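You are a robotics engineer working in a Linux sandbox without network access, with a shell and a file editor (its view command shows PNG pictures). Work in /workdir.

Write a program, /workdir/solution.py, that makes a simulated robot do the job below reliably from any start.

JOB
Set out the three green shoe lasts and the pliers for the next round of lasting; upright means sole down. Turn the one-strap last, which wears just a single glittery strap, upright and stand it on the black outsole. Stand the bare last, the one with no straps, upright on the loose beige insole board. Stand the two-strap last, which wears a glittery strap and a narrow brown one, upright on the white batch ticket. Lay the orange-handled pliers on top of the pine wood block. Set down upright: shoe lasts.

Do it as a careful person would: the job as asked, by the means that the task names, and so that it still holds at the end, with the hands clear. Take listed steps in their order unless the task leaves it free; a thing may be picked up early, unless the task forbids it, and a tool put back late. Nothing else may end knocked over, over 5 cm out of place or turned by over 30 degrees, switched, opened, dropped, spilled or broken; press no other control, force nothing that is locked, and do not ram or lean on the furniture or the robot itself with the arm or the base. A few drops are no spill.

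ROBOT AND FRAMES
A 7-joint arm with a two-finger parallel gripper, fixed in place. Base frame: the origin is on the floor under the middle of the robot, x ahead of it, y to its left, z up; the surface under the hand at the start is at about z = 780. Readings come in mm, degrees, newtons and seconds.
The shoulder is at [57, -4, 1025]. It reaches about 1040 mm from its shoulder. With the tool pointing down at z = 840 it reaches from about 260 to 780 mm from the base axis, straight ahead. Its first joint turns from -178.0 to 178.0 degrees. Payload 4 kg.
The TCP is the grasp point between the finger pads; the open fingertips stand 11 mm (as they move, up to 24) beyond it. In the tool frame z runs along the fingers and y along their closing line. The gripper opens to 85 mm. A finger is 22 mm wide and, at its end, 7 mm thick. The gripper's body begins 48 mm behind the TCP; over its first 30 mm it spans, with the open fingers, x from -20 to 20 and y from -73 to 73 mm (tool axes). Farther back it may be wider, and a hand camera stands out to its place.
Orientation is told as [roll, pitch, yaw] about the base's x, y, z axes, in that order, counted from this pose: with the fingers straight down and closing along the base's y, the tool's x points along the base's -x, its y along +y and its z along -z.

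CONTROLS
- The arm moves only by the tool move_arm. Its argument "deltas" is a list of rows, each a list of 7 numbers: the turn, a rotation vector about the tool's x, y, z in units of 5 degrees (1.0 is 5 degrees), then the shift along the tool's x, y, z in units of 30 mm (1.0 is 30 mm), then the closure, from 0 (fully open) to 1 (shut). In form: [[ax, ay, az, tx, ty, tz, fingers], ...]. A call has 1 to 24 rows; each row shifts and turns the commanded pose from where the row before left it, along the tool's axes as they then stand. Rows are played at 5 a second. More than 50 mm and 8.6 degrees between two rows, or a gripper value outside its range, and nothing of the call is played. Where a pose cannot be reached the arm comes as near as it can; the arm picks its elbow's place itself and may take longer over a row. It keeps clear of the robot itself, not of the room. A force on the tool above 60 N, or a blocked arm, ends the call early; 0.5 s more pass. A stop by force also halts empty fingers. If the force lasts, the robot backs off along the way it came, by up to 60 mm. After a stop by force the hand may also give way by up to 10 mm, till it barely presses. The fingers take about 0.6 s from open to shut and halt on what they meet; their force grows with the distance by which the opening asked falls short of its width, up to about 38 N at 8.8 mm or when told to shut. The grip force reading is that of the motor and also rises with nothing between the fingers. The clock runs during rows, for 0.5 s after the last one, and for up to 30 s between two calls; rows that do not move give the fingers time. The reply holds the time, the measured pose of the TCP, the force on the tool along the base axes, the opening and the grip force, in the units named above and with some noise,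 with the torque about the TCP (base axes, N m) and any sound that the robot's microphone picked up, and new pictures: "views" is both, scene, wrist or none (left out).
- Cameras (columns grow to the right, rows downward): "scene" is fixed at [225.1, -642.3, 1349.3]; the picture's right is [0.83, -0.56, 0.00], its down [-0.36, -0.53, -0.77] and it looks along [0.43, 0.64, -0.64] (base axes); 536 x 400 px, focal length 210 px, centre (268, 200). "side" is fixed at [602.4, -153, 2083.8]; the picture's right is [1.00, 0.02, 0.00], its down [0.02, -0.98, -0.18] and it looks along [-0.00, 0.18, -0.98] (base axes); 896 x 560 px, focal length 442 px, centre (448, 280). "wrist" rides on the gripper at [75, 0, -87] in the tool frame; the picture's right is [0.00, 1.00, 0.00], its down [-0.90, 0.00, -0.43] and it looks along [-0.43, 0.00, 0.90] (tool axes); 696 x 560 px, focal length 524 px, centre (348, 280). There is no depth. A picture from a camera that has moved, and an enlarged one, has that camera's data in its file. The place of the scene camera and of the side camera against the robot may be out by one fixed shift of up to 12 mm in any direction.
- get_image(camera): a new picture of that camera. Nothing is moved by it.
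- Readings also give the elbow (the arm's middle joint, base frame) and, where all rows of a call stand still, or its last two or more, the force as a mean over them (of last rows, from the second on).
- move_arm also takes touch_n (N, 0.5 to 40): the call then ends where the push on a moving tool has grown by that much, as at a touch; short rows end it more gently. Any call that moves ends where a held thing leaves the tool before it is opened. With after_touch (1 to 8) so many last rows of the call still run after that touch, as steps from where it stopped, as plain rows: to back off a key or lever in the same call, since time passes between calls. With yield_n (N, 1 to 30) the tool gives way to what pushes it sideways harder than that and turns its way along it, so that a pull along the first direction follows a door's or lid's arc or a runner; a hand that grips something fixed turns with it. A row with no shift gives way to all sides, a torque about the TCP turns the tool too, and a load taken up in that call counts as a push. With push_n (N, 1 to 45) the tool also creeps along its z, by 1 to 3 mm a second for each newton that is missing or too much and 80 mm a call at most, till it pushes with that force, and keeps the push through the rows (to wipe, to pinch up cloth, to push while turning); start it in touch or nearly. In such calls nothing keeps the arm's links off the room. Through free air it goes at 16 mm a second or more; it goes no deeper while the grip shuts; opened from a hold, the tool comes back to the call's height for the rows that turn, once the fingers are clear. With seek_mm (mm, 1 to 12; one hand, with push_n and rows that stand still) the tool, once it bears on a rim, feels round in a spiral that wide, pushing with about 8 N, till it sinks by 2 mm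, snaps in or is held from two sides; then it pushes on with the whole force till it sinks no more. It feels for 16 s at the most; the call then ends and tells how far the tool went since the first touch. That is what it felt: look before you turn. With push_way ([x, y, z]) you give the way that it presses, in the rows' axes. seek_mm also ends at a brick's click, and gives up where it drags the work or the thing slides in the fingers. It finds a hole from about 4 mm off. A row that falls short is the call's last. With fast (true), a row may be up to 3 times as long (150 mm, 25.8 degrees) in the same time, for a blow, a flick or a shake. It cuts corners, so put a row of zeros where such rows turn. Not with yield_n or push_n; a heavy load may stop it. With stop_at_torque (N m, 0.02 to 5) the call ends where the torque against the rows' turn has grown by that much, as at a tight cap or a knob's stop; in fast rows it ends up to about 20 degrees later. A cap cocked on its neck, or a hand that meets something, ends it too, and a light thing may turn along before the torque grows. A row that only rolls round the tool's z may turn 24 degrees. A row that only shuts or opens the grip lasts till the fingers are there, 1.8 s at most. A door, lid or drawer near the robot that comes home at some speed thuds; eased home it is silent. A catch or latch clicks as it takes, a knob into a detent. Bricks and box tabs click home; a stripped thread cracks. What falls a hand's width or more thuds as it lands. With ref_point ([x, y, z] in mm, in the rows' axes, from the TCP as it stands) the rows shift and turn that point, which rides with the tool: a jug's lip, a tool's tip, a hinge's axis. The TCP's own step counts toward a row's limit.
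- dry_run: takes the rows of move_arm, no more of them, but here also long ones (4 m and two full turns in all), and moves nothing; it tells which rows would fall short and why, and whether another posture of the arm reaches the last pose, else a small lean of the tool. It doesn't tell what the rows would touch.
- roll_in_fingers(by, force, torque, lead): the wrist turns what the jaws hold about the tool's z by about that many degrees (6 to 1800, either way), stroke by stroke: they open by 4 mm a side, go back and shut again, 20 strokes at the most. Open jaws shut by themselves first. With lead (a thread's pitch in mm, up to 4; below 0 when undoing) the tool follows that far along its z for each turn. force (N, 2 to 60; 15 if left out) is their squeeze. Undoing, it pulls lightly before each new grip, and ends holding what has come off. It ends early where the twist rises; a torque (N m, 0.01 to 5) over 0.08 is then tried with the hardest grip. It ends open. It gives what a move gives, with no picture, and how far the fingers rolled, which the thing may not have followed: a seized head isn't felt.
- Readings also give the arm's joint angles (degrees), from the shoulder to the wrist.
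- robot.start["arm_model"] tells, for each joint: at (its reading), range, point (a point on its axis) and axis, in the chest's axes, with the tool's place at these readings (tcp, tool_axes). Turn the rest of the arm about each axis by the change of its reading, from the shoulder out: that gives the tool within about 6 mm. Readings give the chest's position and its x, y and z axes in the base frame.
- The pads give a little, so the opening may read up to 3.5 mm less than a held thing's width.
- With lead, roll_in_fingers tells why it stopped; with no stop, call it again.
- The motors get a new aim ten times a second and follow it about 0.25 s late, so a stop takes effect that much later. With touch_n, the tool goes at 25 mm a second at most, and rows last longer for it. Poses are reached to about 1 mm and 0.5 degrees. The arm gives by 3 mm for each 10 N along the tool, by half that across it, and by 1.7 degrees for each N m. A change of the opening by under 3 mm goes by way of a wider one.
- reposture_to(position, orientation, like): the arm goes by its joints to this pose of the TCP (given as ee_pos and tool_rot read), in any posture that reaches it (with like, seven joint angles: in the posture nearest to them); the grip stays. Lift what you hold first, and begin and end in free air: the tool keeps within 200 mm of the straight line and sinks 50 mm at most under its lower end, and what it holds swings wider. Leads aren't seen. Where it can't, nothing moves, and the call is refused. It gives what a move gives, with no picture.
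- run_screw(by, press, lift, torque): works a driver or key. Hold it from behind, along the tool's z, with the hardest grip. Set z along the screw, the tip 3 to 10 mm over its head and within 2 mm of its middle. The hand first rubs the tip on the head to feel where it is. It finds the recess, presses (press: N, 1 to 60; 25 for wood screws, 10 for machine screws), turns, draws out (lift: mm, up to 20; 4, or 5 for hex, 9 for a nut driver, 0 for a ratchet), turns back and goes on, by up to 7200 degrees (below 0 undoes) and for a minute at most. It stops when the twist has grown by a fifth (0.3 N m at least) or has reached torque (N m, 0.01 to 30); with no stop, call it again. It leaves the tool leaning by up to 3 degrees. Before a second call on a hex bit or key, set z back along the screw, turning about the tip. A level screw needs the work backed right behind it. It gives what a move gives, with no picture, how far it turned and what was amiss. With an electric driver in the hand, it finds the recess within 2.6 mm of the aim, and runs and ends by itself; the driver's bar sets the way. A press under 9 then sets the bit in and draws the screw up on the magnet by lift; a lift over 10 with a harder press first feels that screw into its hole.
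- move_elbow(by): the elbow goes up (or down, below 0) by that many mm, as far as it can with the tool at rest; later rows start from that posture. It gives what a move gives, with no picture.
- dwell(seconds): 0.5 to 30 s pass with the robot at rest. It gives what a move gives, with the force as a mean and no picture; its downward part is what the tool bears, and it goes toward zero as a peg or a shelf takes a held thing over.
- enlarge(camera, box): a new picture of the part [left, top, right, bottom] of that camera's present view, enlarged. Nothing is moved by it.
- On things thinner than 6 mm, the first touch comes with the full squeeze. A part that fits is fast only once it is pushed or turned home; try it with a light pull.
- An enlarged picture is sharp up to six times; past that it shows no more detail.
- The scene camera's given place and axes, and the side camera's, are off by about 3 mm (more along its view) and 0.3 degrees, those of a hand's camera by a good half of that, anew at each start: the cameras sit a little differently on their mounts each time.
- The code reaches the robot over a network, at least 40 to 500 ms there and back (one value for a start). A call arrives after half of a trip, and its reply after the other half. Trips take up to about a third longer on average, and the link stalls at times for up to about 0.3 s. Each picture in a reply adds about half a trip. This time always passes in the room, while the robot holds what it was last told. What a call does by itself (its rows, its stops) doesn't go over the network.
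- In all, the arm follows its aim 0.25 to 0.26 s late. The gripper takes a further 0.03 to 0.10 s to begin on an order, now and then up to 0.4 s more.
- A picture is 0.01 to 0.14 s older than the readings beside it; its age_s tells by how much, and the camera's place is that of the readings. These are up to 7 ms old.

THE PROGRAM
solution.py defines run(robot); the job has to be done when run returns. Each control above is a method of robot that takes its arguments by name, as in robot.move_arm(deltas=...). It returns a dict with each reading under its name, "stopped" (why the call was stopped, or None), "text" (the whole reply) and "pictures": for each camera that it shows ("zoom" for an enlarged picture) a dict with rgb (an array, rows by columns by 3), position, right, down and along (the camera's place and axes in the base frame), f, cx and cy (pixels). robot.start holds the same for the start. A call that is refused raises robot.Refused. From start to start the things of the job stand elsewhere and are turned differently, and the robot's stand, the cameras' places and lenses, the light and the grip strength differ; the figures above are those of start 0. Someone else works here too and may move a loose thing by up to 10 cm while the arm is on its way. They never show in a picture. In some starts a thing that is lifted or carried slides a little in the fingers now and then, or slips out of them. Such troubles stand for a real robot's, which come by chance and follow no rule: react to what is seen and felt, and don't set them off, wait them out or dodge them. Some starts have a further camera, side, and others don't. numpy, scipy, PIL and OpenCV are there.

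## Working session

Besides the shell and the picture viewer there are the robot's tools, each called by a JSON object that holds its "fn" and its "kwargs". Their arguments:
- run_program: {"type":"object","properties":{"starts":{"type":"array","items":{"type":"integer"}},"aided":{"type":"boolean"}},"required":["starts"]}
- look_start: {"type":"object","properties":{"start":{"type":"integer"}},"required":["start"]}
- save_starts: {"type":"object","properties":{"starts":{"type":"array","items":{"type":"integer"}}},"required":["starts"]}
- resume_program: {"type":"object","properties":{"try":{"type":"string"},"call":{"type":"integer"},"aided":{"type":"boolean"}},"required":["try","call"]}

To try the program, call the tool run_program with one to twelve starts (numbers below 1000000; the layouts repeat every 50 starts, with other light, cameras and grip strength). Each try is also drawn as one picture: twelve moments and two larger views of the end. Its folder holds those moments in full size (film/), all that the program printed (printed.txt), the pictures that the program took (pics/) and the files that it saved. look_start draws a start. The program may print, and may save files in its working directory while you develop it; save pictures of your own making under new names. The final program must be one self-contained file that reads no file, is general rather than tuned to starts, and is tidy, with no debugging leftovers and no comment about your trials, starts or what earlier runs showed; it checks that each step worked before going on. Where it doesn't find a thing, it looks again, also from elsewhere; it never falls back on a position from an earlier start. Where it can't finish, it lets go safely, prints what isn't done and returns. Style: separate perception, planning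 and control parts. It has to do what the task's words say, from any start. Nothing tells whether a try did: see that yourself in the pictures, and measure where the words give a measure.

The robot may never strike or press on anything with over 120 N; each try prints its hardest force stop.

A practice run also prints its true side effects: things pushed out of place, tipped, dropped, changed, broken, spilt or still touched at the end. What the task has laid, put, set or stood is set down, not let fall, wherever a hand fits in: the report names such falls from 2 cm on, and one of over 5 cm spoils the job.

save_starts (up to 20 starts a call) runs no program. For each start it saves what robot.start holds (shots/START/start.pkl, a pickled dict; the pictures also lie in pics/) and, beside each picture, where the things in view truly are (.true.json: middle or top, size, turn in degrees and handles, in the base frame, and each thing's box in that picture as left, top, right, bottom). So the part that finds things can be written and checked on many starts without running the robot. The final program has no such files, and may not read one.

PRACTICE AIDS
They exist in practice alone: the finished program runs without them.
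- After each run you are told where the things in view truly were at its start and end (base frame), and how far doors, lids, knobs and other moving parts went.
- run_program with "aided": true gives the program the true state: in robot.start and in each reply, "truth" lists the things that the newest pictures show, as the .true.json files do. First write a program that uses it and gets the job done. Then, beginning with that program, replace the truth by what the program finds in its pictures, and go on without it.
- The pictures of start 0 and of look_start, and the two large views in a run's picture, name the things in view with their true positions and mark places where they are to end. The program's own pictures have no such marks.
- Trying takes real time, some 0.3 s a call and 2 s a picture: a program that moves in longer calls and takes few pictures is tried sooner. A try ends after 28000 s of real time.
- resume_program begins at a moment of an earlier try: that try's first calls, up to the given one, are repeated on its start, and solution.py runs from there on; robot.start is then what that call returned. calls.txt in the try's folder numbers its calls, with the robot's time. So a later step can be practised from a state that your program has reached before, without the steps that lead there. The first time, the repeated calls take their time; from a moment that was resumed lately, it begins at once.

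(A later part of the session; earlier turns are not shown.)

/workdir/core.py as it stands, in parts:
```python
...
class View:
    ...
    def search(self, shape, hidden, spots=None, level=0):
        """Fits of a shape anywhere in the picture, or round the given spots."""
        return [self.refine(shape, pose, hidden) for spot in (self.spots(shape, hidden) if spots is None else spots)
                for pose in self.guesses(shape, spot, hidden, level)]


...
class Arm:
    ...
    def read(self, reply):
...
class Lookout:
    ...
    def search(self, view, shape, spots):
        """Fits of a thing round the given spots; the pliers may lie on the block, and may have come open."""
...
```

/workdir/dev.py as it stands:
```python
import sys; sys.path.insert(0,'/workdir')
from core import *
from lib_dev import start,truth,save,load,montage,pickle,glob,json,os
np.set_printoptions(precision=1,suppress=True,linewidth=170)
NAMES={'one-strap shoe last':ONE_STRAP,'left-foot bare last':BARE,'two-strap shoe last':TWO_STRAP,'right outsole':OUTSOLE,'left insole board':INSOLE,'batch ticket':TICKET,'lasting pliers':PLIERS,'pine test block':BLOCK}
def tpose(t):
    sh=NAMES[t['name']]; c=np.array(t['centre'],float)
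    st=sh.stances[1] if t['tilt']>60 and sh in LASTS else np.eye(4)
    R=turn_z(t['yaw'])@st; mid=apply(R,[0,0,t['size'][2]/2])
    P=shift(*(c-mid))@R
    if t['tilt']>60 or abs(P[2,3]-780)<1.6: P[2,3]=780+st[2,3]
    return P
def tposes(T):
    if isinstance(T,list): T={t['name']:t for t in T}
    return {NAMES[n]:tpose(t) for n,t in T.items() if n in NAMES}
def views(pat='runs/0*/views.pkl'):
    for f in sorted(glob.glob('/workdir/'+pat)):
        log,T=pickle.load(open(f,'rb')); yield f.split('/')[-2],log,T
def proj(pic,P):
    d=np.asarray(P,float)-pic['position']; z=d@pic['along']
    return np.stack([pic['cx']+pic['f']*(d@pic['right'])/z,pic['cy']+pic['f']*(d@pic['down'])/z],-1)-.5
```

```bash
cd /workdir && cat parts/c_perception.py
```

```text
# ----------------------------------------------------------------------------
# Perception: the shapes are drawn into the wrist pictures and moved till they fit
# ----------------------------------------------------------------------------

CAMERA_IN_TOOL = shift(75, 0, -87) @ turn_y(-25.66) @ turn_z(90)

Fit = namedtuple("Fit", "shape pose agreement seen")


def ramp(value, zero, one):
    return np.clip((value - zero) / (one - zero), 0, 1)


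def disc(radius):
    return cv2.getStructuringElement(cv2.MORPH_ELLIPSE, (2 * max(1, round(radius)) + 1,) * 2)


def surroundings(shape, drawn, pixel):
    """The pixels by which a fit is judged: the ticket's own paper, for the others also a rim round them."""
    return (cv2.erode(drawn, disc(2 / pixel)) if shape is TICKET else cv2.dilate(drawn, disc(10 / pixel))) > 0


class Camera:
    """A pinhole camera, and the drawing of shapes as it sees them."""

    def __init__(self, pose, focal, centre, size):
        self.pose, self.focal, self.centre, self.size = pose, focal, np.asarray(centre, float), size
        self.place, self.from_base = pose[:3, 3], inverse(pose)

    def project(self, points):
        local = apply(self.from_base, points)
        return self.centre - 0.5 + self.focal * local[..., :2] / np.maximum(local[..., 2:], 10)

    def point_at(self, pixel, z):
        ray = self.pose[:3, :3] @ [*((np.asarray(pixel) + 0.5 - self.centre) / self.focal), 1]
        return self.place + ray * (z - self.place[2]) / min(ray[2], -0.05)

    def pixel_size(self, point):
        return max(apply(self.from_base, point)[2], 100) / self.focal

    def draw(self, shape, pose):
        """A picture with 2 where the shape shows its colour and 1 on the rest of it."""
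        quads = apply(pose, shape.quads)
        rays = quads.mean(1) - self.place
        facing = np.flatnonzero(np.einsum("ij,ij->i", shape.normals @ pose[:3, :3].T, rays) < 0)
        if shape in LASTS:
            facing = facing[np.argsort(-np.linalg.norm(rays[facing], axis=1))]
        else:
            facing = facing[::-1]
        picture = np.zeros(self.size[::-1], np.uint8)
        for corners, painted in zip(np.round(16 * self.project(quads[facing])).astype(np.int32), shape.painted[facing]):
            cv2.fillConvexPoly(picture, corners, 2 if painted else 1, shift=4)
        return picture

    def window(self, middle, reach, scale):
        """The camera of a reduced square cut-out, so many pixels to each side of the middle."""
        half = int(np.ceil(reach * scale))
        return Camera(self.pose, self.focal * scale, (self.centre - 0.5 - middle) * scale + half, (2 * half, 2 * half))


class View:
    """A wrist picture, sorted into the colours of the things."""

    def __init__(self, picture, gap, tints):
        pose = np.eye(4)
        pose[:3] = np.transpose([picture[key] for key in ("right", "down", "along", "position")])
        self.rgb = np.asarray(picture["rgb"], np.float32)
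        self.camera = Camera(pose, picture["f"], (picture["cx"], picture["cy"]), self.rgb.shape[1::-1])
        self.clear = ~self.finger_mask(gap)
        self.tints, self.maps = tints, {}
        tints.append(self.finger_tint())

    def finger_tint(self):
        """The colour of the grey fingers; its median over all pictures is the camera's colour cast."""
        finger = np.median(self.rgb[cv2.erode(np.uint8(~self.clear), disc(25)) > 0], axis=0)
        sample = np.vstack([self.rgb[~self.clear & (np.abs(self.rgb - finger).max(2) < 10)], finger]).mean(0) + 0.1
        return sample / sample.mean()

    def finger_mask(self, gap):
        mask = np.zeros(self.camera.size[::-1], np.uint8)
        tool = self.camera.pose @ inverse(CAMERA_IN_TOOL)
        for part in hand_boxes(gap)[:6]:
            corners = self.camera.project(apply(tool, box_corners(part[:6] + part[6] * np.tile([-1, 1], 3))))
            cv2.fillConvexPoly(mask, cv2.convexHull(corners.astype(np.int32)), 1)
        return cv2.dilate(mask, disc(5)) > 0

    def colour(self, name):
        """How surely each pixel shows this colour, from 0 to 1."""
        if name not in self.maps:
            self.maps[name] = self.sort(name).astype(np.float32)
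        return self.maps[name]

    def sort(self, name):
        rgb = self.rgb / np.float32(np.median(self.tints, axis=0))
        hue, saturation, value = cv2.split(cv2.cvtColor(cv2.GaussianBlur(rgb, (0, 0), 1), cv2.COLOR_RGB2HSV))
        chroma = saturation * value
        pixel = self.camera.pixel_size(self.camera.point_at(self.camera.centre, BENCH_Z))
        if name == "olive":
            sheen = 20 * ramp(value, 70, 110)  # where they shine, the lasts look greener
            return ramp(hue, 50, 58) * ramp(hue - sheen, 100, 88) * ramp(chroma, 8, 12) * ramp(saturation, .05, .09)
        red = cv2.GaussianBlur(self.rgb[..., 0], (0, 0), 1)
        glare = ramp(red / max(225, np.percentile(red, 99.5)), .9, .97)  # overexposed, warm colours turn pale yellow
        if name == "tan":
            uncorrected = 1 - self.rgb[..., 2] / (self.rgb[..., :2].min(2) + 1)
            pale = glare * ramp(saturation, .04, .08) * ramp(uncorrected, .08, .13)
            return ramp(hue, 22, 28) * np.maximum(pale, ramp(hue, 54, 48) * ramp(saturation, .2, .27) * ramp(value, 50, 70))
        if name == "orange":
            narrow = cv2.morphologyEx(saturation, cv2.MORPH_TOPHAT, disc(10 / pixel))
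            strips = (ramp(hue, 22, 28) * ramp(hue - 10 * glare, 47, 42) * ramp(saturation + .05 * glare, .3, .44)
                      * ramp(narrow, .05, .11) * ramp(value, 55, 75))
            whole = cv2.morphologyEx(strips, cv2.MORPH_CLOSE, disc(3.5 / pixel))  # a gleam splits a sleeve in two
            return cv2.morphologyEx(whole, cv2.MORPH_OPEN, disc(2.5 / pixel))
        if name == "yellow":
            return ramp(hue, 39, 43) * ramp(hue, 60, 54) * ramp(saturation, .5, .6) * ramp(value, 55, 75)
        if name == "black":
            small = cv2.resize(np.where(self.clear, value, 255), None, fx=.25, fy=.25, interpolation=cv2.INTER_AREA)
            ground = cv2.resize(cv2.morphologyEx(small, cv2.MORPH_CLOSE, disc(14 / pixel)), self.camera.size)
            return ramp(value / (ground + 1), .8, .68) * ramp(saturation, .24, .16) * ramp(value, 150, 125)
        if name == "edge":
            return ramp(cv2.morphologyEx(np.log(value + 5), cv2.MORPH_GRADIENT, disc(3)), .18, .3)
        grey = cv2.GaussianBlur(rgb[..., :2].mean(2), (0, 0), .6)
        paper = cv2.morphologyEx(grey, cv2.MORPH_CLOSE, disc(max(2, 2.5 / pixel)))
        plain = cv2.erode(ramp(saturation, .22, .16) * ramp(paper, 90, 120), disc(3 / pixel))
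        return ramp(1 - grey / (paper + 1), .025, .11) * plain

    def cut(self, colour, point, reach, pixel, hidden):
        """A cut-out round a point, with pixels of about this size: its camera, the colour and what is in sight."""
        size = self.camera.pixel_size(point)
        scale = min(1.0, size / pixel)
        camera = self.camera.window(self.camera.project(point), reach / size, scale)
        warp = np.c_[scale * np.eye(2), camera.centre - 0.5 - scale * (self.camera.centre - 0.5)]
        shown = cv2.warpAffine(cv2.GaussianBlur(self.colour(colour), (0, 0), 0.7 / scale), warp, camera.size)
        known = cv2.warpAffine(np.uint8(self.clear), warp, camera.size, flags=cv2.INTER_NEAREST)
        for shape, pose in hidden.items():
            known[cv2.dilate(camera.draw(shape, pose), disc(3 / pixel)) > 0] = 0
        return camera, shown, known.astype(np.float32)

    def cut_round(self, colour, shape, pose, hidden):
        return self.cut(colour, middle_of(shape, pose), shape.radius + 50, shape.pixel, hidden)

    def judge(self, shape, pose, hidden):
        """How well a shape in this pose agrees with the picture, and how much of it is in sight."""
        camera, shown, known = self.cut_round(shape.colour, shape, pose, hidden)
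        drawn = camera.draw(shape, pose)
        expected = cv2.GaussianBlur(np.float32(drawn == 2), (0, 0), 0.7)
        zone = known * surroundings(shape, drawn, shape.pixel)
        agreement = (np.minimum(expected, shown) * zone).sum() / ((np.maximum(expected, shown) * zone).sum() + 1)
        if shape is OUTSOLE:  # shadows and glare can be as dark, but they have no sharp outline
            outline = known * (drawn > cv2.erode(drawn, disc(1)))
            edges = self.cut_round("edge", shape, pose, hidden)[1]
            agreement *= ramp((edges * outline).sum() / (outline.sum() + 1), .35, .7)
        return Fit(shape, pose, agreement, (expected * known).sum() / (expected.sum() + 1))

    def refine(self, shape, pose, hidden):
        """The best fit that comes of sliding and turning a shape a little from a pose."""
        def moved(x, y, yaw):
            return shift(x, y) @ turn_about(pose[:3, 3], yaw) @ pose

        camera, shown, known = self.cut_round(shape.colour, shape, pose, hidden)
        evidence = (2 * shown - 1) * known
        simplex = np.vstack([np.zeros(3), np.diag([5, 5, 3])])
        best = minimize(lambda numbers: -evidence[camera.draw(shape, moved(*numbers)) == 2].sum(), simplex[0],
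                        method="Nelder-Mead", options=dict(initial_simplex=simplex, xatol=.3, fatol=1e9, maxfev=150))
        return self.judge(shape, moved(*best.x), hidden)

    def guesses(self, shape, point, hidden, level, reach=110):
        """Rough poses of a shape round a point, the likeliest first."""
        pixel, blur, step = (1.4, 0.4, 3) if shape is TICKET else (2.5, 1, 6) if shape.slender else (4.5, 1, 12)
        camera, shown, known = self.cut(shape.colour, point, shape.radius + reach + 25, pixel, hidden)
        shown = cv2.GaussianBlur(shown, (0, 0), blur)
        middle = camera.project(point)
        stamp = camera.window(middle, (shape.radius + 25) / camera.pixel_size(point), 1.0)

        def mean_evidence(mask):
            """For each place of a mask; a thing that others are set on is judged by what is in sight of it."""
            def mean(picture):
                return cv2.matchTemplate(picture, mask / (mask.sum() + 1), cv2.TM_CCORR)

            if shape in TARGETS.values():
                return mean(shown * known) / (0.15 + 0.85 * mean(known))
            return mean((shown - 0.4) * known)

        found = []
        for stance, yaw in product(shape.stances, range(0, 360, step)):
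            pose = shift(z=level) @ on_bench(0, 0, yaw) @ stance
            pose = shift(*(point - apply(pose, shape.middle))[:2]) @ pose
            drawn = stamp.draw(shape, pose)
            inside = np.float32(drawn == 2)
            around = np.float32(surroundings(shape, drawn, pixel)) * (1 - inside)
            scores = mean_evidence(inside) - mean_evidence(around)
            _, score, _, corner = cv2.minMaxLoc(scores)
            offset = np.array(corner) - (np.array(scores.shape[::-1]) - 1) / 2
            start = apply(pose, shape.middle)
            found.append((score, shift(*(camera.point_at(camera.project(start) + offset, start[2]) - start)) @ pose))
        found.sort(key=lambda entry: -entry[0])
        picked, least = [], max(0.1 if shape is TICKET else 0.15, 0.8 * found[0][0])
        for score, pose in found:
            if score > least and all(difference(pose, other)[1] > 40 for other in picked):
                picked.append(pose)
        return picked[:4]

    def spots(self, shape, hidden):
        """The places on the bench's level that show most of a shape's colour."""
        point = self.camera.point_at(self.camera.centre, BENCH_Z)
        size = self.camera.pixel_size(point)
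        camera, shown, known = self.cut(shape.colour, point, size * max(self.camera.size) / 2, 5.0, hidden)
        amount = cv2.GaussianBlur(shown * known, (0, 0), 6)
        spots = []
        while len(spots) < 5 and amount.max() > (0.06 if shape.slender else 0.25):
            peak = cv2.minMaxLoc(amount)[3]
            cv2.circle(amount, peak, 22, 0, -1)
            spots.append(camera.point_at(peak, BENCH_Z + shape.middle[2]))
        return [spot for spot in spots if 300 < np.hypot(*spot[:2]) < 1250]

    def search(self, shape, hidden, spots=None, level=0):
        """Fits of a shape anywhere in the picture, or round the given spots."""
        return [self.refine(shape, pose, hidden) for spot in (self.spots(shape, hidden) if spots is None else spots)
                for pose in self.guesses(shape, spot, hidden, level)]


def quality(fit):
    return fit.agreement * min(1, fit.seen + 0.2)


def is_upright(pose):
    return tilt(pose) < 20


def top_of(shape, pose):
    return apply(pose, shape.corners)[:, 2].max()


def middle_of(shape, pose):
    return apply(pose, shape.middle)


def is_on_target(shape, things):
    """Whether a thing stands or lies squarely on the thing that the job names for it."""
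    target = TARGETS[shape]
    pose = inverse(things[target]) @ things[shape]
    if shape is PLIERS:
        return (np.abs(apply(pose, [PLIERS_BALANCE / 2, 0, 0])[:2]) < [45, 17]).all() and pose[2, 3] > 20
    if shape is TWO_STRAP:
        return is_upright(pose) and (np.abs(pose[:2, 3]) < [36, 22]).all()
    return is_upright(pose) and (np.abs(pose[:2, 3]) < [16, 11]).all() and abs(heading(pose)) < 8
```

```bash
cd /workdir && cat parts/a_geometry.py parts/b_shapes.py parts/e_arm.py; cat wrap.py; cat an.sh; cat ed.py
```

```text
"""Sets out three shoe lasts and a pair of pliers on a lasting bench.

Perception fits models of the things to the wrist camera's pictures. Planning chooses views, grips and paths that are
within reach and leave room. Control plays them with an eye on force and grip. The job ties the three together and
looks after every move whether it has worked.
"""
from collections import namedtuple
from itertools import product

import cv2
import numpy as np
from scipy.optimize import minimize
from scipy.spatial import ConvexHull, cKDTree
from scipy.spatial.transform import Rotation

BENCH_Z = 780.0

# ----------------------------------------------------------------------------
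# Geometry: poses are 4 x 4 matrices, lengths are mm, angles are degrees
# ----------------------------------------------------------------------------


def shift(x=0.0, y=0.0, z=0.0):
    pose = np.eye(4)
    pose[:3, 3] = x, y, z
    return pose


def spin(rotvec):
    pose = np.eye(4)
    pose[:3, :3] = cv2.Rodrigues(np.radians(np.asarray(rotvec, float)))[0]
    return pose


def turn_x(angle):
    return spin([angle, 0, 0])


def turn_y(angle):
    return spin([0, angle, 0])


def turn_z(angle):
    return spin([0, 0, angle])


def turn_about(point, angle):
    """A turn about the upright line through a point."""
    return shift(*point) @ turn_z(angle) @ shift(*-point)


def inverse(pose):
    return np.linalg.inv(pose)


def apply(pose, points):
    return np.asarray(points, float) @ pose[:3, :3].T + pose[:3, 3]


def rotvec_between(a, b):
    """The turn that takes pose a to pose b, in a's axes."""
    return Rotation.from_matrix(a[:3, :3].T @ b[:3, :3]).as_rotvec(degrees=True)


def difference(a, b):
    """Distance and angle between two poses."""
    return np.linalg.norm(a[:3, 3] - b[:3, 3]), np.linalg.norm(rotvec_between(a, b))


def bearing(point):
    return np.degrees(np.arctan2(point[1], point[0]))


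def heading(pose):
    return bearing(pose[:, 0])


def tilt(pose):
    return np.degrees(np.arccos(np.clip(pose[2, 2], -1, 1)))


def wrap(angle):
    return (angle + 180.0) % 360.0 - 180.0


def on_bench(x, y, yaw):
    return shift(x, y, BENCH_Z) @ turn_z(yaw)


def levelled(pose, z):
    """The level pose at a given height that has the same place and heading."""
    return shift(*pose[:2, 3], z) @ turn_z(heading(pose))


def between(a, b, step=25.0, turn=6.0):
    """Evenly spaced poses on the straight way from a (left out) to b."""
    distance, angle = difference(a, b)
    count = max(1, int(np.ceil(max(distance / step, angle / turn))))
    rotvec, way = rotvec_between(a, b), b[:3, 3] - a[:3, 3]
    return [shift(*(way * k / count)) @ a @ spin(rotvec * k / count) for k in range(1, count + 1)]


TOOL_DOWN = turn_y(180)


# ----------------------------------------------------------------------------
# Shapes: x runs toward the toe, z up from the face that the thing rests on
# ----------------------------------------------------------------------------

# Cross-sections of the bare (left-foot) last from heel to toe: x at sole and top,
# z at sole and top, middle y at sole and top, four half-widths from sole to top.
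LAST_SECTIONS = np.array([
    [-122, -110, 6, 86, 3, 3, 5, 16, 12, 3],
    [-114, -105, 2, 91, 2, 4, 20, 24, 16, 7],
    [-101, -93, 0, 94, 2, 3, 27, 29, 22, 14],
    [-79, -75, 2, 98, 2, 3, 30, 31, 23, 15],
    [-54, -53, 4, 100, 1, 3, 28, 32, 24, 15],
    [-30, -31, 4, 97, 1, 2, 27, 33, 24, 13],
    [-9, -11, 3, 82, 1, -1, 33, 36, 26, 13],
    [25, 21, 0, 51, 1, -3, 41, 43, 35, 19],
    [46, 39, 2, 42, 1, -4, 43, 45, 42, 28],
    [62, 58, 9, 43, -1, -5, 41, 43, 40, 31],
    [95, 90, 28, 50, -4, -7, 35, 35, 34, 29],
    [121, 116, 42, 56, -7, -8, 29, 29, 29, 27],
    [125, 124, 46, 57, -7, -8, 26, 26, 25, 23]], float)
# Points up one flank of a section: share of the height, which half-width, share of that.
LAST_FLANK = [(0, 0, .9), (.06, 0, 1), (.25, 1, 1), (.58, 2, 1), (.93, 3, 1), (1, 3, .6)]
BROWN_STRAP, GLITTER_STRAP = [5], [7, 8]
LYING_TILT = 103.0

# Slabs from end to end: x, right and left edge, z of the upper face.
OUTSOLE_SECTIONS = [(-121, -4, 4, 4), (-115, -15, 16, 4), (-100, -26, 25, 4), (-60, -29, 28, 4), (-20, -30, 29, 4),
                    (20, -38, 38, 4), (45, -41, 41, 4), (80, -33, 39, 4), (110, -24, 37, 4), (121, -19, 33, 4)]
INSOLE_SECTIONS = [(-121, -4, 6, 8), (-114, -15, 17, 5), (-100, -22, 25, 3), (-60, -25, 27, 6), (-20, -27, 29, 7),
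                   (20, -35, 36, 3), (45, -38, 38, 5), (70, -36, 33, 17), (95, -34, 27, 32), (122, -30, 21, 48)]
# The two halves of the pliers, each with its sleeve, its shank and the tip of its handle; then their head.
PLIERS_HALVES = [([(-8, 13, 24, 12), (13, 17, 29, 12), (34, 18, 31, 12), (62, 16, 28, 12)],
                  [(-55, 0, 8, 11), (-35, 6, 19, 11), (-8, 13, 23, 11)], [(62, 18, 26, 10), (92, 16, 20, 9)]),
                 ([(-9, -19, -8, 12), (11, -27, -14, 12), (31, -29, -16, 12), (53, -28, -16, 12)],
                  [(-55, -7, 7, 12), (-35, -7, 4, 11), (-9, -18, -9, 11)], [(53, -26, -18, 10), (95, -19, -15, 9)])]
PLIERS_HEAD = [(-98, -21, -15, 12), (-82, -15, 26, 12), (-68, -11, 27, 12), (-55, -7, 8, 14)]
PLIERS_PIVOT = -60


def loft(rings):
    """The closed surface through rings of points, as quads that face outward, and each quad's band and column."""
    count, size = rings.shape[:2]
    cells = [(band, column) for band in range(count - 1) for column in range(size)]
    quads = [[rings[b, c], rings[b, (c + 1) % size], rings[b + 1, (c + 1) % size], rings[b + 1, c]] for b, c in cells]
    for c in range(size // 2 - 1):
        corners = [c, c + 1, size - 2 - c, size - 1 - c]
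        quads += [rings[0, corners[::-1]], rings[-1, corners]]
        cells += [(0, c), (count - 2, c)]
    quads = np.array(quads, float)
    volume = np.sum(quads.mean(1) * normals(quads))
    return quads if volume > 0 else quads[:, ::-1], *np.array(cells).T


def normals(quads):
    return np.cross(quads[:, 2] - quads[:, 0], quads[:, 3] - quads[:, 1])


def slab(sections, thickness):
    rings = [[(x, left, z - thickness), (x, left, z), (x, right, z), (x, right, z - thickness)]
             for x, right, left, z in sections]
    return loft(np.array(rings, float))[0]


def box(x0, x1, y0, y1, top, thickness=None):
    return slab([(x0, y0, y1, top), (x1, y0, y1, top)], thickness or top)


def surface_points(quads, spacing=9.0):
    points = []
    for a, b, c, d in quads:
        u, v = (np.linspace(0, 1, 2 + int(np.linalg.norm(side) / spacing))[:, None] for side in (b - a, d - a))
        points.append(((a + u * (b - a)) * (1 - v[:, None]) + (d + u * (c - d)) * v[:, None]).reshape(-1, 3))
    points = np.vstack(points)
    return points[np.unique(np.round(points / 4), axis=0, return_index=True)[1]]


def resting(points, roll, lift=0.0):
    """How a last rests on the bench when rolled about its length, with its forepart lifted by so much."""
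    rolled, fore = apply(turn_x(roll), points), points[:, 0] > 10
    pitches = np.radians(np.arange(-25, 25, 0.1))[:, None]
    heights = np.cos(pitches) * rolled[:, 2] - np.sin(pitches) * rolled[:, 0]
    best = np.argmin(np.abs(heights[:, fore].min(1) - lift - heights[:, ~fore].min(1)))
    return shift(z=-heights[best].min()) @ turn_y(np.degrees(pitches[best, 0])) @ turn_x(roll)


class Shape:
    """A thing's surface, which parts of it show its telltale colour, and the ways in which it can rest."""

    def __init__(self, name, colour, painted, plain=(), stances=(np.eye(4),)):
        self.name, self.colour, self.stances = name, colour, list(stances)
        self.slender = colour in ("ink", "orange")
        self.pixel = 0.9 if self.slender else 1.6
        self.other_forms = []
        self.quads = np.concatenate([*painted, *plain])
        self.painted = np.arange(len(self.quads)) < sum(map(len, painted))
        self.normals = normals(self.quads)
        self.corners = np.unique(self.quads.reshape(-1, 3), axis=0)
        self.points = surface_points(self.quads)
        self.middle = np.array([0, 0, self.points[:, 2].max() / 2])
        self.radius = np.linalg.norm(self.points - self.middle, axis=1).max()


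def last_shape(name, scale, straps):
    s = LAST_SECTIONS
    flank = [(1, *f) for f in LAST_FLANK] + [(-1, *f) for f in LAST_FLANK[::-1]]
    rings = np.stack([np.stack([s[:, 0] + h * (s[:, 1] - s[:, 0]),
                                s[:, 4] + h * (s[:, 5] - s[:, 4]) + side * part * s[:, 6 + column],
                                s[:, 2] + h * (s[:, 3] - s[:, 2])], -1)
                      for side, h, column, part in flank], 1) * scale
    covered_columns = []
    if straps:
        rings[:, 1:-1, 2] += 3
        covered_columns = [0, 10, 11]
    quads, band, column = loft(rings)
    covered = np.isin(band, straps) | np.isin(column, covered_columns)
    lying = [resting(rings.reshape(-1, 3), roll) for roll in (-LYING_TILT, LYING_TILT)]
    shape = Shape(name, "olive", [quads[~covered]], [quads[covered]], [np.eye(4), *lying])
    shape.toe = rings[10].mean(0)
    return shape


def pliers_shape(opening):
    sleeves, steel = [], [slab(PLIERS_HEAD, 8)]
    for side, (sleeve, *rest) in zip((1, -1), PLIERS_HALVES):
        swung = shift(PLIERS_PIVOT) @ turn_z(side * opening / 2) @ shift(-PLIERS_PIVOT)
        sleeves.append(apply(swung, slab(sleeve, 11)))
        steel += [apply(swung, slab(part, 8)) for part in rest]
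    return Shape("pliers", "orange", sleeves, steel)


ONE_STRAP = last_shape("one-strap last", [.976, -.978, .995], GLITTER_STRAP)
BARE = last_shape("bare last", [1, 1, 1], [])
TWO_STRAP = last_shape("two-strap last", [.948, .967, .995], GLITTER_STRAP + BROWN_STRAP)
OUTSOLE = Shape("outsole", "black", [slab(OUTSOLE_SECTIONS, 4)])
INSOLE = Shape("insole board", "tan", [slab(INSOLE_SECTIONS, 3)])
TICKET = Shape("batch ticket", "ink",
               [box(-48, -2, 16, 25, 2.1, .1), box(6, 49, 16, 25, 2.1, .1)]
               + [box(-55, 56, y - .2, y + .2, 2.1, .1) for y in (8.3, 0, -8.3, -16.7, -25)],
               [box(-63.5, 63.5, -38, 38, 2)])
BLOCK = Shape("pine block", "tan", [box(-70, 70, -35, 35, 35)])
BLOCK_SIDES = Shape("sides of the block", "tan", [BLOCK.quads[BLOCK.normals[:, 2] == 0]])
PLIERS = pliers_shape(0)
PLIERS.other_forms = [pliers_shape(opening) for opening in (8, 16, 24, 32)]
STAPLER = Shape("stapler", "yellow", [box(-38, 42, -25, 25, 58), box(117, 141, -42, 14, 55)],
                [box(-48, 22, -82, -25, 65), box(42, 200, -36, 10, 50), box(-30, 168, 45, 90, 45)])
LASTS = [ONE_STRAP, BARE, TWO_STRAP]
TARGETS = {ONE_STRAP: OUTSOLE, BARE: INSOLE, TWO_STRAP: TICKET, PLIERS: BLOCK}


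def hand_boxes(gap):
    """The hand as rounded boxes in the tool frame (x0, x1, y0, y1, z0, z1, radius): pads, knuckles, body, camera."""
    half, tip = gap / 2, fingertip(gap)
    finger = [(-11, 11, half, half + 8, tip - 40, tip, 0), (-9, 9, half + 7, half + 11, tip - 42, tip - 17, 3),
              (-9, 9, half + 10, half + 17, tip - 63, tip - 43, 7)]
    other = [(x0, x1, -y1, -y0, *rest) for x0, x1, y0, y1, *rest in finger]
    return np.array([finger[0], other[0], *finger[1:], *other[1:], (-12, 12, -half - 23, half + 23, -80, -56, 8),
                     (-2, 2, -8, 8, -142, -108, 36), (0, 0, 0, 0, -330, -165, 47), (45, 85, -35, 35, -140, -82, 10)])


def fingertip(gap):
    """How far the fingertips stand beyond the TCP."""
    return 24 - 13 * (gap / 85) ** 2


def box_corners(limits):
    return np.array(list(product(limits[:2], limits[2:4], limits[4:6])))

# ----------------------------------------------------------------------------
# Control: moving the arm
# ----------------------------------------------------------------------------

FULL_GAP = 85.0
CRUISE = 190.0


class Arm:
    """Moves the arm and keeps its newest readings."""

    def __init__(self, robot):
        self.robot = robot
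        self.kinematics = Kinematics(robot.start)
        self.closure = 0.0
        self.read(robot.start)
        self.aim = self.pose

    def read(self, reply):
        self.reply = reply
        self.pose = shift(*reply["ee_pos"]) @ TOOL_DOWN
        self.pose[:3, :3] = Rotation.from_euler("xyz", reply["tool_rot"], degrees=True).as_matrix() @ TOOL_DOWN[:3, :3]
        self.joints = np.array(reply["joint angles"])
        self.gap = reply["finger_gap"]
        self.force = np.array(reply["ft_force"])
        self.torque = np.array(reply["wrist_torque"])

    def follow(self, poses, gaps=None, rest=0, **options):
        """Plays a path of tool poses; tells whether the tool got to its end."""
        closures = [self.closure] * len(poses) if gaps is None else np.clip(1 - np.array(gaps) / FULL_GAP, 0, 1)
        steps = list(zip(poses, closures))
        steps += steps[-1:] * rest
        while steps:
            rows = []
            while steps and len(rows) < 24:
                goal, self.closure = steps[0]
                pose, *further = between(self.aim, goal, 48, 8.4)
                rows.append([*(rotvec_between(self.aim, pose) / 5), *((inverse(self.aim) @ pose)[:3, 3] / 30), self.closure])
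                self.aim, steps = pose, steps if further else steps[1:]
            self.read(self.robot.move_arm(deltas=np.array(rows, float).tolist(), **options))
            distance, angle = difference(self.aim, self.pose)
            stopped, fell_short = self.reply["stopped"], "out of reach" in self.reply["text"]
            if stopped or fell_short or distance > 2 or angle > 0.7:  # rows are relative, so errors would add up
                self.aim = self.pose
            if stopped or (fell_short and (distance > 6 or angle > 2)):
                return False
        return True

    def line(self, goal, step=25.0, turn=6.0, **options):
        return self.follow(between(self.aim, goal, step, turn), **options)

    def set_gap(self, gap, rest=2):
        self.follow([self.aim], [gap], rest)

    def reposture(self, pose, q):
        orientation = Rotation.from_matrix(pose[:3, :3] @ TOOL_DOWN[:3, :3].T).as_euler("xyz", degrees=True)
        try:
            self.read(self.robot.reposture_to(position=pose[:3, 3].tolist(), orientation=orientation.tolist(),
                                              like=q.tolist()))
        except self.robot.Refused:
            return False
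        distance, angle = difference(pose, self.pose)
        arrived = distance < 4 and angle < 2
        self.aim = pose if arrived else self.pose
        return arrived

    def nominal(self):
        """The planned kind of posture that is nearest to the real one, with its rolls wound as the real ones are."""
        options = [self.joints + wrap(q - self.joints) for q in self.kinematics.postures(self.aim)]
        return min(options, key=lambda q: np.abs(q - self.joints)[4:].sum(), default=self.joints)

    def raise_elbow(self):
        """The arm lets its elbow wander sideways; this brings it back up."""
        if np.linalg.norm(self.kinematics.elbow(self.nominal()) - self.reply["elbow"]) > 90:
            self.read(self.robot.move_elbow(by=300))

    def has_posture(self, q):
        return (np.abs(self.joints - q)[4:].max() < 60
                and np.linalg.norm(self.kinematics.elbow(q) - self.reply["elbow"]) < 200)

    def travel(self, goal, posture):
        """Takes the empty hand to a pose and posture, above everything on the bench."""
        kinematics = self.kinematics
        self.raise_elbow()
        direct, ends = kinematics.swing(self.nominal(), posture), hand_height([self.aim, goal], FULL_GAP)
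        if hand_height(direct, FULL_GAP) > min(ends, CRUISE) - 5 and (ends > 125 or len(direct) < 5):
            arrived = self.follow(direct[1::2] + [goal], rest=2)
            self.raise_elbow()
            if arrived and self.has_posture(posture):
                return True
        high_start, high_goal = (kinematics.raised(pose, max(0, CRUISE - hand_height([pose], FULL_GAP)))
                                 for pose in (self.aim, goal))
        posture = min(kinematics.postures(high_goal), key=lambda q: np.abs(q - posture).max(), default=posture)
        self.line(high_start, 40)
        arrived = self.follow([shift(z=max(0, CRUISE - 30 - hand_height([pose], FULL_GAP))) @ pose
                               for pose in kinematics.swing(self.nominal(), posture)[1::2]] + [high_goal], rest=1)
        self.raise_elbow()
        if not (arrived and self.has_posture(posture)):
            arrived = self.reposture(high_goal, posture) or arrived
        return arrived and self.line(goal, 40, rest=2)

    def picture(self):
        return self.robot.get_image(camera="wrist")["pictures"]["wrist"]
# practice wrapper: logs what the job does, and compares with the truth when aided
import core, time, traceback
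from dev import *
def ps(P): return '[%d %d %d] y%d t%d'%(*P[:3,3],round(heading(P)),round(tilt(P)))
class Proxy:
    def __init__(s,r): s.r=r; s.start=r.start; s.Refused=r.Refused; s.T={}; s.t=0; s.n=0; s.out=open('log.txt','w'); s.views=[]; s.quiet=None; s.note(r.start)
    def log(s,*a): print('%3d %3d'%(s.n,s.t),*a,file=s.out,flush=True)
    def note(s,o):
        s.t=o.get('time_s',s.t)
        for t in o.get('truth') or []:
            if t['name'] in NAMES:
                p=s.T.get(t['name'])
                if p and s.quiet!=NAMES[t['name']] and (np.linalg.norm(np.subtract(p['centre'],t['centre']))>3 or abs(wrap(p['yaw']-t['yaw']))>2): s.log('  TRUE',t['name'],p['centre'],p['yaw'],'->',t['centre'],t['yaw'],t['tilt'])
                s.T[t['name']]=t
    def __getattr__(s,k):
        def f(**kw):
            try: o=getattr(s.r,k)(**kw)
            except s.Refused as e: s.log('  REFUSED',k,str(e)[:150]); raise
            s.n+=1; s.note(o)
            if 'changed by as much' in (o.get('stopped') or ''): s.log('  touch',o['ee_pos'],o['ft_force'],o['finger_gap'],s.quiet and [(t['centre'],t['tilt']) for t in s.T.values() if NAMES[t['name']] is s.quiet])
            elif o.get('stopped'): s.log('  stop:',o['stopped'][:110],o['ee_pos'],o['ft_force'],o['finger_gap'])
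            elif k!='move_elbow' and 'out of reach' in o.get('text',''): s.log('  OUT OF REACH',o['ee_pos'],o['joint angles'])
            if k=='reposture_to': s.log('  reposture')
            if k=='get_image': s.views.append((s.n,o['pictures'],o.get('truth'),s.gap))
            s.gap=o.get('finger_gap',getattr(s,'gap',85))
            return o
        return f
def run(robot):
    R=Proxy(robot); R.gap=85; job=core.Job(R); core.print=lambda *a:(R.log('PRINT',*a),print(*a) if str(a[0])[:3] in('Not','Don') else 0)
    def err(sh):
        T=tposes(R.T)
        if sh not in T or sh not in job.things: return ''
        d=inverse(T[sh])@job.things[sh]; return 'err %s %.0f'%(apply(d,sh.middle)-sh.middle,np.linalg.norm(rotvec_between(np.eye(4),d)))
    def big(sh):
        T=tposes(R.T); return sh not in T or np.linalg.norm((middle_of(sh,T[sh])-middle_of(sh,job.things[sh]))[:2])>5 or (difference(T[sh],job.things[sh])[1]>4 and sh is not BLOCK)
    def trace(obj,name,fmt):
        f=getattr(obj,name)
        def g(*a,**k):
            t0=time.process_time(); r=f(*a,**k); m=fmt(a,r); dt=time.process_time()-t0
            if m is not None: R.log(name,m,'(%ds)'%dt if dt>5 else '')
            return r
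        setattr(obj,name,g)
    from tmp.p import gdesc
    trace(job.lookout,'survey',lambda a,r:'; '.join(s.name[:3]+' '+err(s) for s in job.things if big(s)))
    trace(job.lookout,'locate',lambda a,r:'%s %s %s'%(a[0].name,ps(job.things[a[0]]),err(a[0])) if big(a[0]) else None)
    trace(job.lookout,'best_fit',lambda a,r:None if (r.agreement>FAIR[a[1].colour] or r.seen<.1) and difference(r.pose,job.things[a[1]])[0]<8 else '%s %.2f seen %.2f %s d%d'%(a[1].name,r.agreement,r.seen,ps(r.pose),difference(r.pose,job.things[a[1]])[0]))
    trace(job,'reach_in',lambda a,r:None if r else r)
    trace(job,'set_out',lambda a,r:'%s moves %d ======'%(a[0].name,r))
    f4=job.arm.read
    def rd(o):
        f4(o); d=difference(job.arm.aim,job.arm.pose)
        if d[0]>7 and not o['stopped']: R.log('  drift %.0f %.1f'%d)
    job.arm.read=rd
    trace(job,'carry',lambda a,r:'%s gap %.0f f%.1f'%(r,job.arm.gap,job.arm.force[2]))
    trace(job,'move',lambda a,r:None); trace(job,'stand_up',lambda a,r:''); trace(job,'nudge',lambda a,r:ps(job.things[a[0]]))
    trace(job.arm,'travel',lambda a,r:None if r else 'FAILED %s %s'%(ps(a[0]),job.arm.joints))
    trace(job.arm,'set_gap',lambda a,r:'%.0f F%.0f'%(job.arm.gap,job.arm.reply['finger_force']) if a[0]==0 else None)
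    f=job.approach
    def ap(sh,h,q):
        r=f(sh,h,q); R.log('approach',sh.name,gdesc(inverse(job.things[sh])@h),r); return r
    f2=job.reach_in
    def ri(*a,**k):
        r=f2(*a,**k); R.quiet=min(job.things,key=lambda s:np.linalg.norm(middle_of(s,job.things[s])-a[1][:3,3]) if s in TARGETS else 1e9); return r
    job.reach_in=ri
    f3=job.lookout.locate
    def lo(sh): R.quiet=None; return f3(sh)
    job.lookout.locate=lo
    job.approach=ap
    number=int(os.getcwd().split('start')[-1].split('/')[0]); mode=number//1000; rng=np.random.default_rng(number); done=set()
    def nudge(sh):
        if sh in done: return
        done.add(sh); P=job.things[sh]
        for _ in range(50):
            a=rng.uniform(0,360); d=rng.uniform(25,100); Q=shift(*apply(turn_z(a),[d,0,0]))@shift(*P[:3,3])@turn_z(rng.uniform(-20,20))@shift(*-P[:3,3])@P
            if Room(without(job.things,sh)).for_thing(sh,[Q,shift(z=20)@Q])>25 and on_known_bench(apply(Q,sh.corners[::5]*.6),job.things): job.things[sh]=Q; R.log('FAKE',sh.name,(inverse(P)@Q)[:2,3]); return 1
    f5=job.planner.next_move; f6=job.planner.roll; f7=job.lookout.still_there; blind=[0]
    def nm(sh,*a):
        if mode==1: nudge(TARGETS[sh])
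        if mode in(2,3): blind[0]=nudge(sh) and mode==2
        return f5(sh,*a)
    def ro(sh,*a):
        if mode==4 and 'n' not in done: done.add('n'); return None
        if mode in(2,3): blind[0]=nudge(sh) and mode==2; done.discard(sh) if ('r',sh) not in done else 0; done.add(('r',sh))
        return f6(sh,*a)
    job.planner.next_move=nm; job.planner.roll=ro; job.lookout.still_there=lambda sh: blind[0] or f7(sh)
    try: job.run()
    except Exception: R.log(traceback.format_exc()); raise
    finally:
        T=tposes(R.T)
        if len(T)==8: R.log('END',*['%s %s y%d t%d;'%(s.name[:3],np.round((inverse(T[t])@T[s])[:3,3]).astype(int),round(heading(inverse(T[t])@T[s])),round(tilt(T[s]))) for s,t in TARGETS.items()])
        pickle.dump(R.views,open('pictures.pkl','wb'))
# anomalies only: sh an.sh 021 [lines]
for d in runs/$1*; do echo "== $d"; grep -v -e 'moves 0' -e 'stand_up' -e 'PRINT Done' -e ' True *$' -e ' True (.*s)$' -e ' set_gap' -e 'carry True' -e ' touch ' -e 'survey sta  ' -e 'best_fit outsole 0.[0-3]' -e 'one-strap last moves 2' -e '[^e]-strap last moves 1' -e 'bare last moves 1' -e 'pliers moves 1' $d/log.txt | sed -e 's/ *======//' -e 's/-strap last//g' -e 's/stopped in row [0-9]*: //' -e 's/; the commanded pose is now the measured one//' -e 's/\.[0-9]\([],]\)/\1/g' | cut -c1-150 | head -${2:-20}; done
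def sub(p,*pairs):
    p='/workdir/'+p; s=open(p).read()
    for a,b in zip(pairs[::2],pairs[1::2]):
        if isinstance(a,tuple): i=s.index(a[0]); j=s.index(a[1],i) if a[1] else len(s); s=s[:i]+b+s[j:]
        else: assert a in s,a; s=s.replace(a,b)
    open(p,'w').write(s)
```

```bash
cd /workdir && ls runs | tail -8; sh an.sh 038_start108 60; ls runs/038_start108; grep -n "" runs/038_start108/printed.txt | tail -20
```

```text
037_start66
037_start70
038_start108
038_start110
038_start113
038_start119
038_start121
038_start124
== runs/038_start108
 69 228   TRUE left insole board [138, 558, 804] -10.0 -> [156, 549, 818] -22.0 23
 69 228   stop: the held thing left the tool [209, 663, 936] [-1, -0, 0] 0.0
 69 228 carry False gap 0 f0.1 
 74 239 best_fit bare last 0.91 seen 1.00 [227 649 780] y81 t0 d50 
 80 272   TRUE left insole board [156, 549, 818] -22.0 -> [145, 554, 804] -23.0 0
 90 293 set_out bare last moves 2 (20s)
104 328   TRUE batch ticket [549, 224, 781] -38.0 -> [542, 227, 781] -38.0 0
142 432   stop: the held thing left the tool [988, 160, 857] [-0, -0, -0] 0.0
147 444 best_fit pliers 0.64 seen 0.63 [981 162 815] y-176 t0 d36 
156 484 PRINT Not done: the pliers on the pine block, as no grip reaches both places.
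156 484 END one [1 4 4] y0 t0; bar [-13  -2   5] y12 t0; two [-6  4  0] y180 t0; pli [-39   1  35] y178 t0;
calls.txt
film
film.png
log.txt
pics
pictures.pkl
printed.txt
solution.py
1:Not done: the pliers on the pine block, as no grip reaches both places.
```

```bash
cd /workdir && grep -h -B3 -A1 'left the tool\|leaves the tool\|slipp' runs/0[2-3]*/log.txt | cut -c1-170 | head -120; cat tmp/p.py
```

```text
 50 164 set_out one-strap last moves 2 ====== (5s)
 56 179 approach bare last l20 s0 T True
 58 186 set_gap 65 F22 
 59 189   stop: stopped in row 6: the held thing left the tool; the commanded pose is now the measured one [381.7, 601.7, 891.9] [0.2, -0.9, 0.6] 0.1
 64 198 best_fit bare last 0.97 seen 0.98 [382 587 780] y-138 t0 d18 
 68 209 approach bare last l20 s0 T True
 70 217 set_gap 67 F23 
 73 222   TRUE left insole board [127.0, 515.0, 804.0] 159.0 -> [117.0, 510.0, 804.0] 151.0 0
 73 222   stop: stopped in row 3: the held thing left the tool; the commanded pose is now the measured one [174.5, 531.1, 892.2] [-1.9, 0.7, 10.2] 5.2
 78 230 best_fit bare last 0.92 seen 1.00 [168 536 780] y150 t0 d15 
--
 48 139 set_out one-strap last moves 2 ====== (9s)
 54 155 approach bare last l-25 s0 T True
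 56 162 set_gap 54 F24 
 57 163   stop: stopped in row 5: the held thing left the tool; the commanded pose is now the measured one [255.9, 780.6, 885.9] [0.3, 5.1, 12.6] 0.0
 62 172 best_fit bare last 0.96 seen 1.00 [249 790 780] y115 t0 d8 
--
 70 190 reach_in False 
 76 202 approach bare last l-25 s0 T True
 78 210 set_gap 56 F24 
 79 211   stop: stopped in row 5: the held thing left the tool; the commanded pose is now the measured one [258.6, 780.3, 885.7] [1.5, 5.2, 9.6] 0.0
 84 219 best_fit bare last 0.95 seen 1.00 [250 789 780] y118 t0 d9 
--
 92 238 reach_in False 
 98 250 approach bare last l-25 s0 T True
100 258 set_gap 55 F24 
101 260   stop: stopped in row 6: the held thing left the tool; the commanded pose is now the measured one [254.3, 757.7, 925.3] [-0.5, 0.5, -0.1] 0.1
106 267 best_fit bare last 0.95 seen 1.00 [252 781 780] y125 t0 d9 
110 276 approach bare last l-35 s0 T True
112 283 set_gap 50 F25 
113 285   stop: stopped in row 6: the held thing left the tool; the commanded pose is now the measured one [263.5, 765.4, 905.2] [0.2, 0.4, 0.2] 0.1
122 301 approach bare last l-35 s0 T True
124 308 set_gap 49 F25 
125 310   stop: stopped in row 6: the held thing left the tool; the commanded pose is now the measured one [265.6, 767.3, 905.1] [-0.2, -0.2, 0.7] 0.0
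134 327 approach bare last l-35 s0 T True
136 334 set_gap 51 F25 
137 336   stop: stopped in row 5: the held thing left the tool; the commanded pose is now the measured one [266.3, 770.4, 885.5] [-0.7, 3.4, 9.1] 0.1
146 353 approach bare last l-35 s0 T True
--
211 496 set_out one-strap last moves 0 ====== 
217 511 approach bare last l-35 s0 T True
219 518 set_gap 51 F24 
220 520   stop: stopped in row 6: the held thing left the tool; the commanded pose is now the measured one [268.2, 763.9, 908.8] [-0.9, 1.4, 1.3] 0.1
229 536 approach bare last l-35 s0 T True
231 543 set_gap 50 F25 
232 545   stop: stopped in row 6: the held thing left the tool; the commanded pose is now the measured one [274.5, 764.4, 895.1] [1.2, 0.3, 1.1] 0.0
241 561 approach bare last l-25 s7 T True
243 568 set_gap 57 F25 
244 570   stop: stopped in row 6: the held thing left the tool; the commanded pose is now the measured one [271.0, 770.7, 890.3] [-2.1, 3.0, 6.5] 0.0
253 587 approach bare last l-25 s7 T True
--
 65 201 approach bare last l-25 s0 T True
 67 209 set_gap 54 F27 
 70 216   TRUE left insole board [484.0, 645.0, 804.0] 9.0 -> [482.0, 645.0, 804.0] 15.0 0
 70 216   stop: stopped in row 5: the held thing left the tool; the commanded pose is now the measured one [555.3, 577.8, 939.3] [-2.9, 1.8, -0.5] 0.0
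 75 226 best_fit bare last 0.94 seen 1.00 [553 527 780] y5 t0 d62 
--
 67 175 approach bare last l-52 s0 T True
 70 183 set_gap 52 F24 
 71 185   drift 12 0.7
 72 186   stop: stopped in row 3: the held thing left the tool; the commanded pose is now the measured one [888.5, -132.8, 957.4] [0.5, -0.8, -0.3] 0.1
 72 186 carry False gap 0 
--
156 382 locate pliers [792 130 780] y-143 t0 err [-2.2 -5.  -0. ] 0 (8s)
158 395 approach pliers l40 s-3 H True
162 406 set_gap 43 F30 
163 408   stop: stopped in row 6: the held thing left the tool; the commanded pose is now the measured one [799.8, 133.8, 830.3] [0.8, 0.1, -1.1] 10.5
163 408 carry False gap 10 
--
 81 256   touch [555.6, 386.6, 829.5] [-0.1, 0.3, -3.6] 67.0 [([567.0, 412.0, 830.0], 0)]
 96 292 approach bare last l-52 s0 T True
 99 300 set_gap 52 F20 
101 304   stop: stopped in row 6: the held thing left the tool; the commanded pose is now the measured one [598.5, 470.4, 943.9] [-4.1, 2.0, -0.3] 0.3
101 304 carry False gap 0 f-0.3 
--
 63 214 approach bare last l-35 s0 T True
 66 222 set_gap 57 F21 
 69 228   TRUE left insole board [138.0, 558.0, 804.0] -10.0 -> [156.0, 549.0, 818.0] -22.0 23
 69 228   stop: stopped in row 5: the held thing left the tool; the commanded pose is now the measured one [209.7, 663.1, 936.4] [-1.3, -0.2, 0.1] 0.0
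 69 228 carry False gap 0 f0.1 
--
132 407 approach pliers l32 s-2 H True
136 419 set_gap 38 F21 
140 427 carry True gap 38 f-3.3 
142 432   stop: stopped in row 16: the held thing left the tool; the commanded pose is now the measured one [988.4, 160.8, 857.0] [-0.1, -0.3, -0.2] 0.0
147 444 best_fit pliers 0.64 seen 0.63 [981 162 815] y-176 t0 d36 
from dev import *
from tmp.s import Pool,time
def gdesc(g):
    z=-g[:3,2]; return 'l%d s%d %s'%(round(np.degrees(np.arcsin(z[0]))),round(np.degrees(np.arctan2(z[1],z[2]))),'T' if g[0,0]>0 else 'H')
def mom(pl,sh,p,t):
    m=[pl.kinematics.spare_moment(x@t.grip.pose,.25 if sh is PLIERS else .52) for x in (p,t.goal)]
    sl=np.linalg.norm((t.path[4]-p@t.grip.pose)[:2,3])*(t.path[4][2,3]-(p@t.grip.pose)[2,3]<4.1)
    return (' SLIDE' if sl>5 else '')+''.join(' %s%.2f'%(k,v) for k,v in zip('PG',m) if v<.15)
def one(n):
    P=tposes(truth(n)); pl=Planner(Kinematics(start(n))); s='%2d '%n; t0=time.time()
    if len(P)<8: return s+'missing %s'%[x.name for x in NAMES.values() if x not in P]
    r=pl.roll(ONE_STRAP,P)
    if r is None: s+='NOROLL'; P[ONE_STRAP]=on_bench(*P[ONE_STRAP][:2,3],heading(P[ONE_STRAP]))
    else:
        R=Room(without(P,ONE_STRAP)); g=inverse(P[ONE_STRAP])@r.grip
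        s+='roll %d,%d,%d c%d/%d'%(round(np.degrees(np.arcsin(g[1,2]))),round(wrap(heading(r.end)-heading(P[ONE_STRAP]))),(inverse(P[ONE_STRAP])@r.end)[0,3],R.for_thing(ONE_STRAP,[r.end]),R.for_hand(r.path,60)); P[ONE_STRAP]=r.end
    for sh in TARGETS:
        t=pl.next_move(sh,P,[]); p=P[sh]
        if t and not any(np.allclose(t.goal,g) for _,g in goals(sh,P)):
            s+=' |%s VIA %s c%d %s'%(sh.name[:3],gdesc(t.grip.pose),t.cost,mom(pl,sh,p,t)); P[sh]=t.goal; p=P[sh]; t=pl.next_move(sh,P,[])
        if t is None: s+=' |%s NONE r%d a%d->r%d'%(sh.name[:3],np.hypot(*p[:2,3]),wrap(heading(p)-np.degrees(np.arctan2(p[1,3],p[0,3]))),np.hypot(*P[TARGETS[sh]][:2,3])); P[sh]=goals(sh,P)[0][1]
        else:
            c=0,t.path
            s+=' |%s %s c%d %s h%d'%(sh.name[:3],gdesc(t.grip.pose),t.cost,mom(pl,sh,p,t),max(x[2,3] for x in c[1])-(t.goal@t.grip.pose)[2,3]+.5)+(' p%d'%round(tilt(t.goal)) if sh is PLIERS else ''); P[sh]=t.goal
    return s+' %ds'%(time.time()-t0)
if __name__=='__main__':
  with Pool(2) as p:
    for s in p.imap(one,eval(sys.argv[1])): print(s)
```

```bash
cd /workdir && cat > tmp/gs.py <<'E'
import glob,re,collections
rows=[]
for d in sorted(glob.glob('/workdir/runs/0[2-9]*')):
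    try: L=open(d+'/log.txt').read().split('\n')
    except: continue
    cur=None
    for l in L:
        m=re.search(r'approach (one-strap|bare|two-strap) last l(-?\d+) s(-?\d+) (\w) True',l)
        if m: cur=dict(d=d[-12:],sh=m[1][:3],l=int(m[2]),s=int(m[3]),f=m[4])
        if 'stand_up' in l or 'approach pliers' in l: cur=None
        m=re.search(r'set_gap (\d+) F(\d+)',l)
        if m and cur: cur.update(g=int(m[1]),F=int(m[2]))
        m=re.search(r'carry (\w+) gap (\d+)',l)
        if m and cur and 'g' in cur: cur.update(ok=m[1],g2=int(m[2])); rows.append(cur); cur=None
by=collections.defaultdict(list)
for r in rows: by[r['l']].append(r)
for l in sorted(by):
    R=by[l]; print('lean',l,'n',len(R),'fail',[(r['d'],r['sh'],r['F'],r['g'],r['g2']) for r in R if r['ok']!='True'])
    if l<12: print('     ',' '.join('%s:F%d:%d>%d'%(r['sh'][0],r['F'],r['g'],r['g2']) for r in R if r['ok']=='True'))
    else: print('     slid>3:',' '.join('%s:%s:F%d:%d>%d'%(r['d'][-11:],r['sh'][0],r['F'],r['g'],r['g2']) for r in R if r['ok']=='True' and r['g']-r['g2']>3))
E
python tmp/gs.py
```

```text
lean -52 n 5 fail [('/026_start18', 'bar', 24, 52, 0), ('/037_start66', 'bar', 20, 52, 0)]
      b:F24:53>53 b:F43:52>52 b:F20:51>51
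lean -45 n 3 fail []
      b:F28:54>54 b:F41:54>54 b:F30:54>54
lean -35 n 21 fail [('s/026_start7', 'bar', 37, 58, 58), ('038_start108', 'bar', 21, 57, 0)]
      t:F26:57>57 b:F25:57>56 t:F27:56>56 b:F36:58>58 t:F37:56>56 t:F29:56>54 t:F28:56>56 t:F40:56>56 t:F22:56>56 t:F30:56>56 b:F35:58>58 t:F42:56>56 b:F22:58>57 t:F22:56>56 t:F23:56>56 b:F35:58>58 t:F30:56>56 t:F29:56>56 t:F44:56>56
lean -25 n 13 fail []
      t:F23:58>57 b:F37:60>60 t:F28:58>58 b:F38:60>60 b:F22:60>60 b:F41:60>60 t:F43:58>58 b:F38:60>60 b:F21:60>56 b:F40:60>59 t:F29:59>59 b:F24:60>60 b:F44:60>59
lean -15 n 7 fail []
      b:F26:63>63 b:F26:61>61 b:F28:61>61 b:F34:62>61 b:F29:63>63 t:F20:61>61 t:F21:60>60
lean 12 n 19 fail []
     slid>3: 
lean 20 n 50 fail []
     slid>3: 037_start66:o:F20:68>63
lean 30 n 9 fail []
     slid>3: 
lean 40 n 1 fail []
     slid>3: 
```

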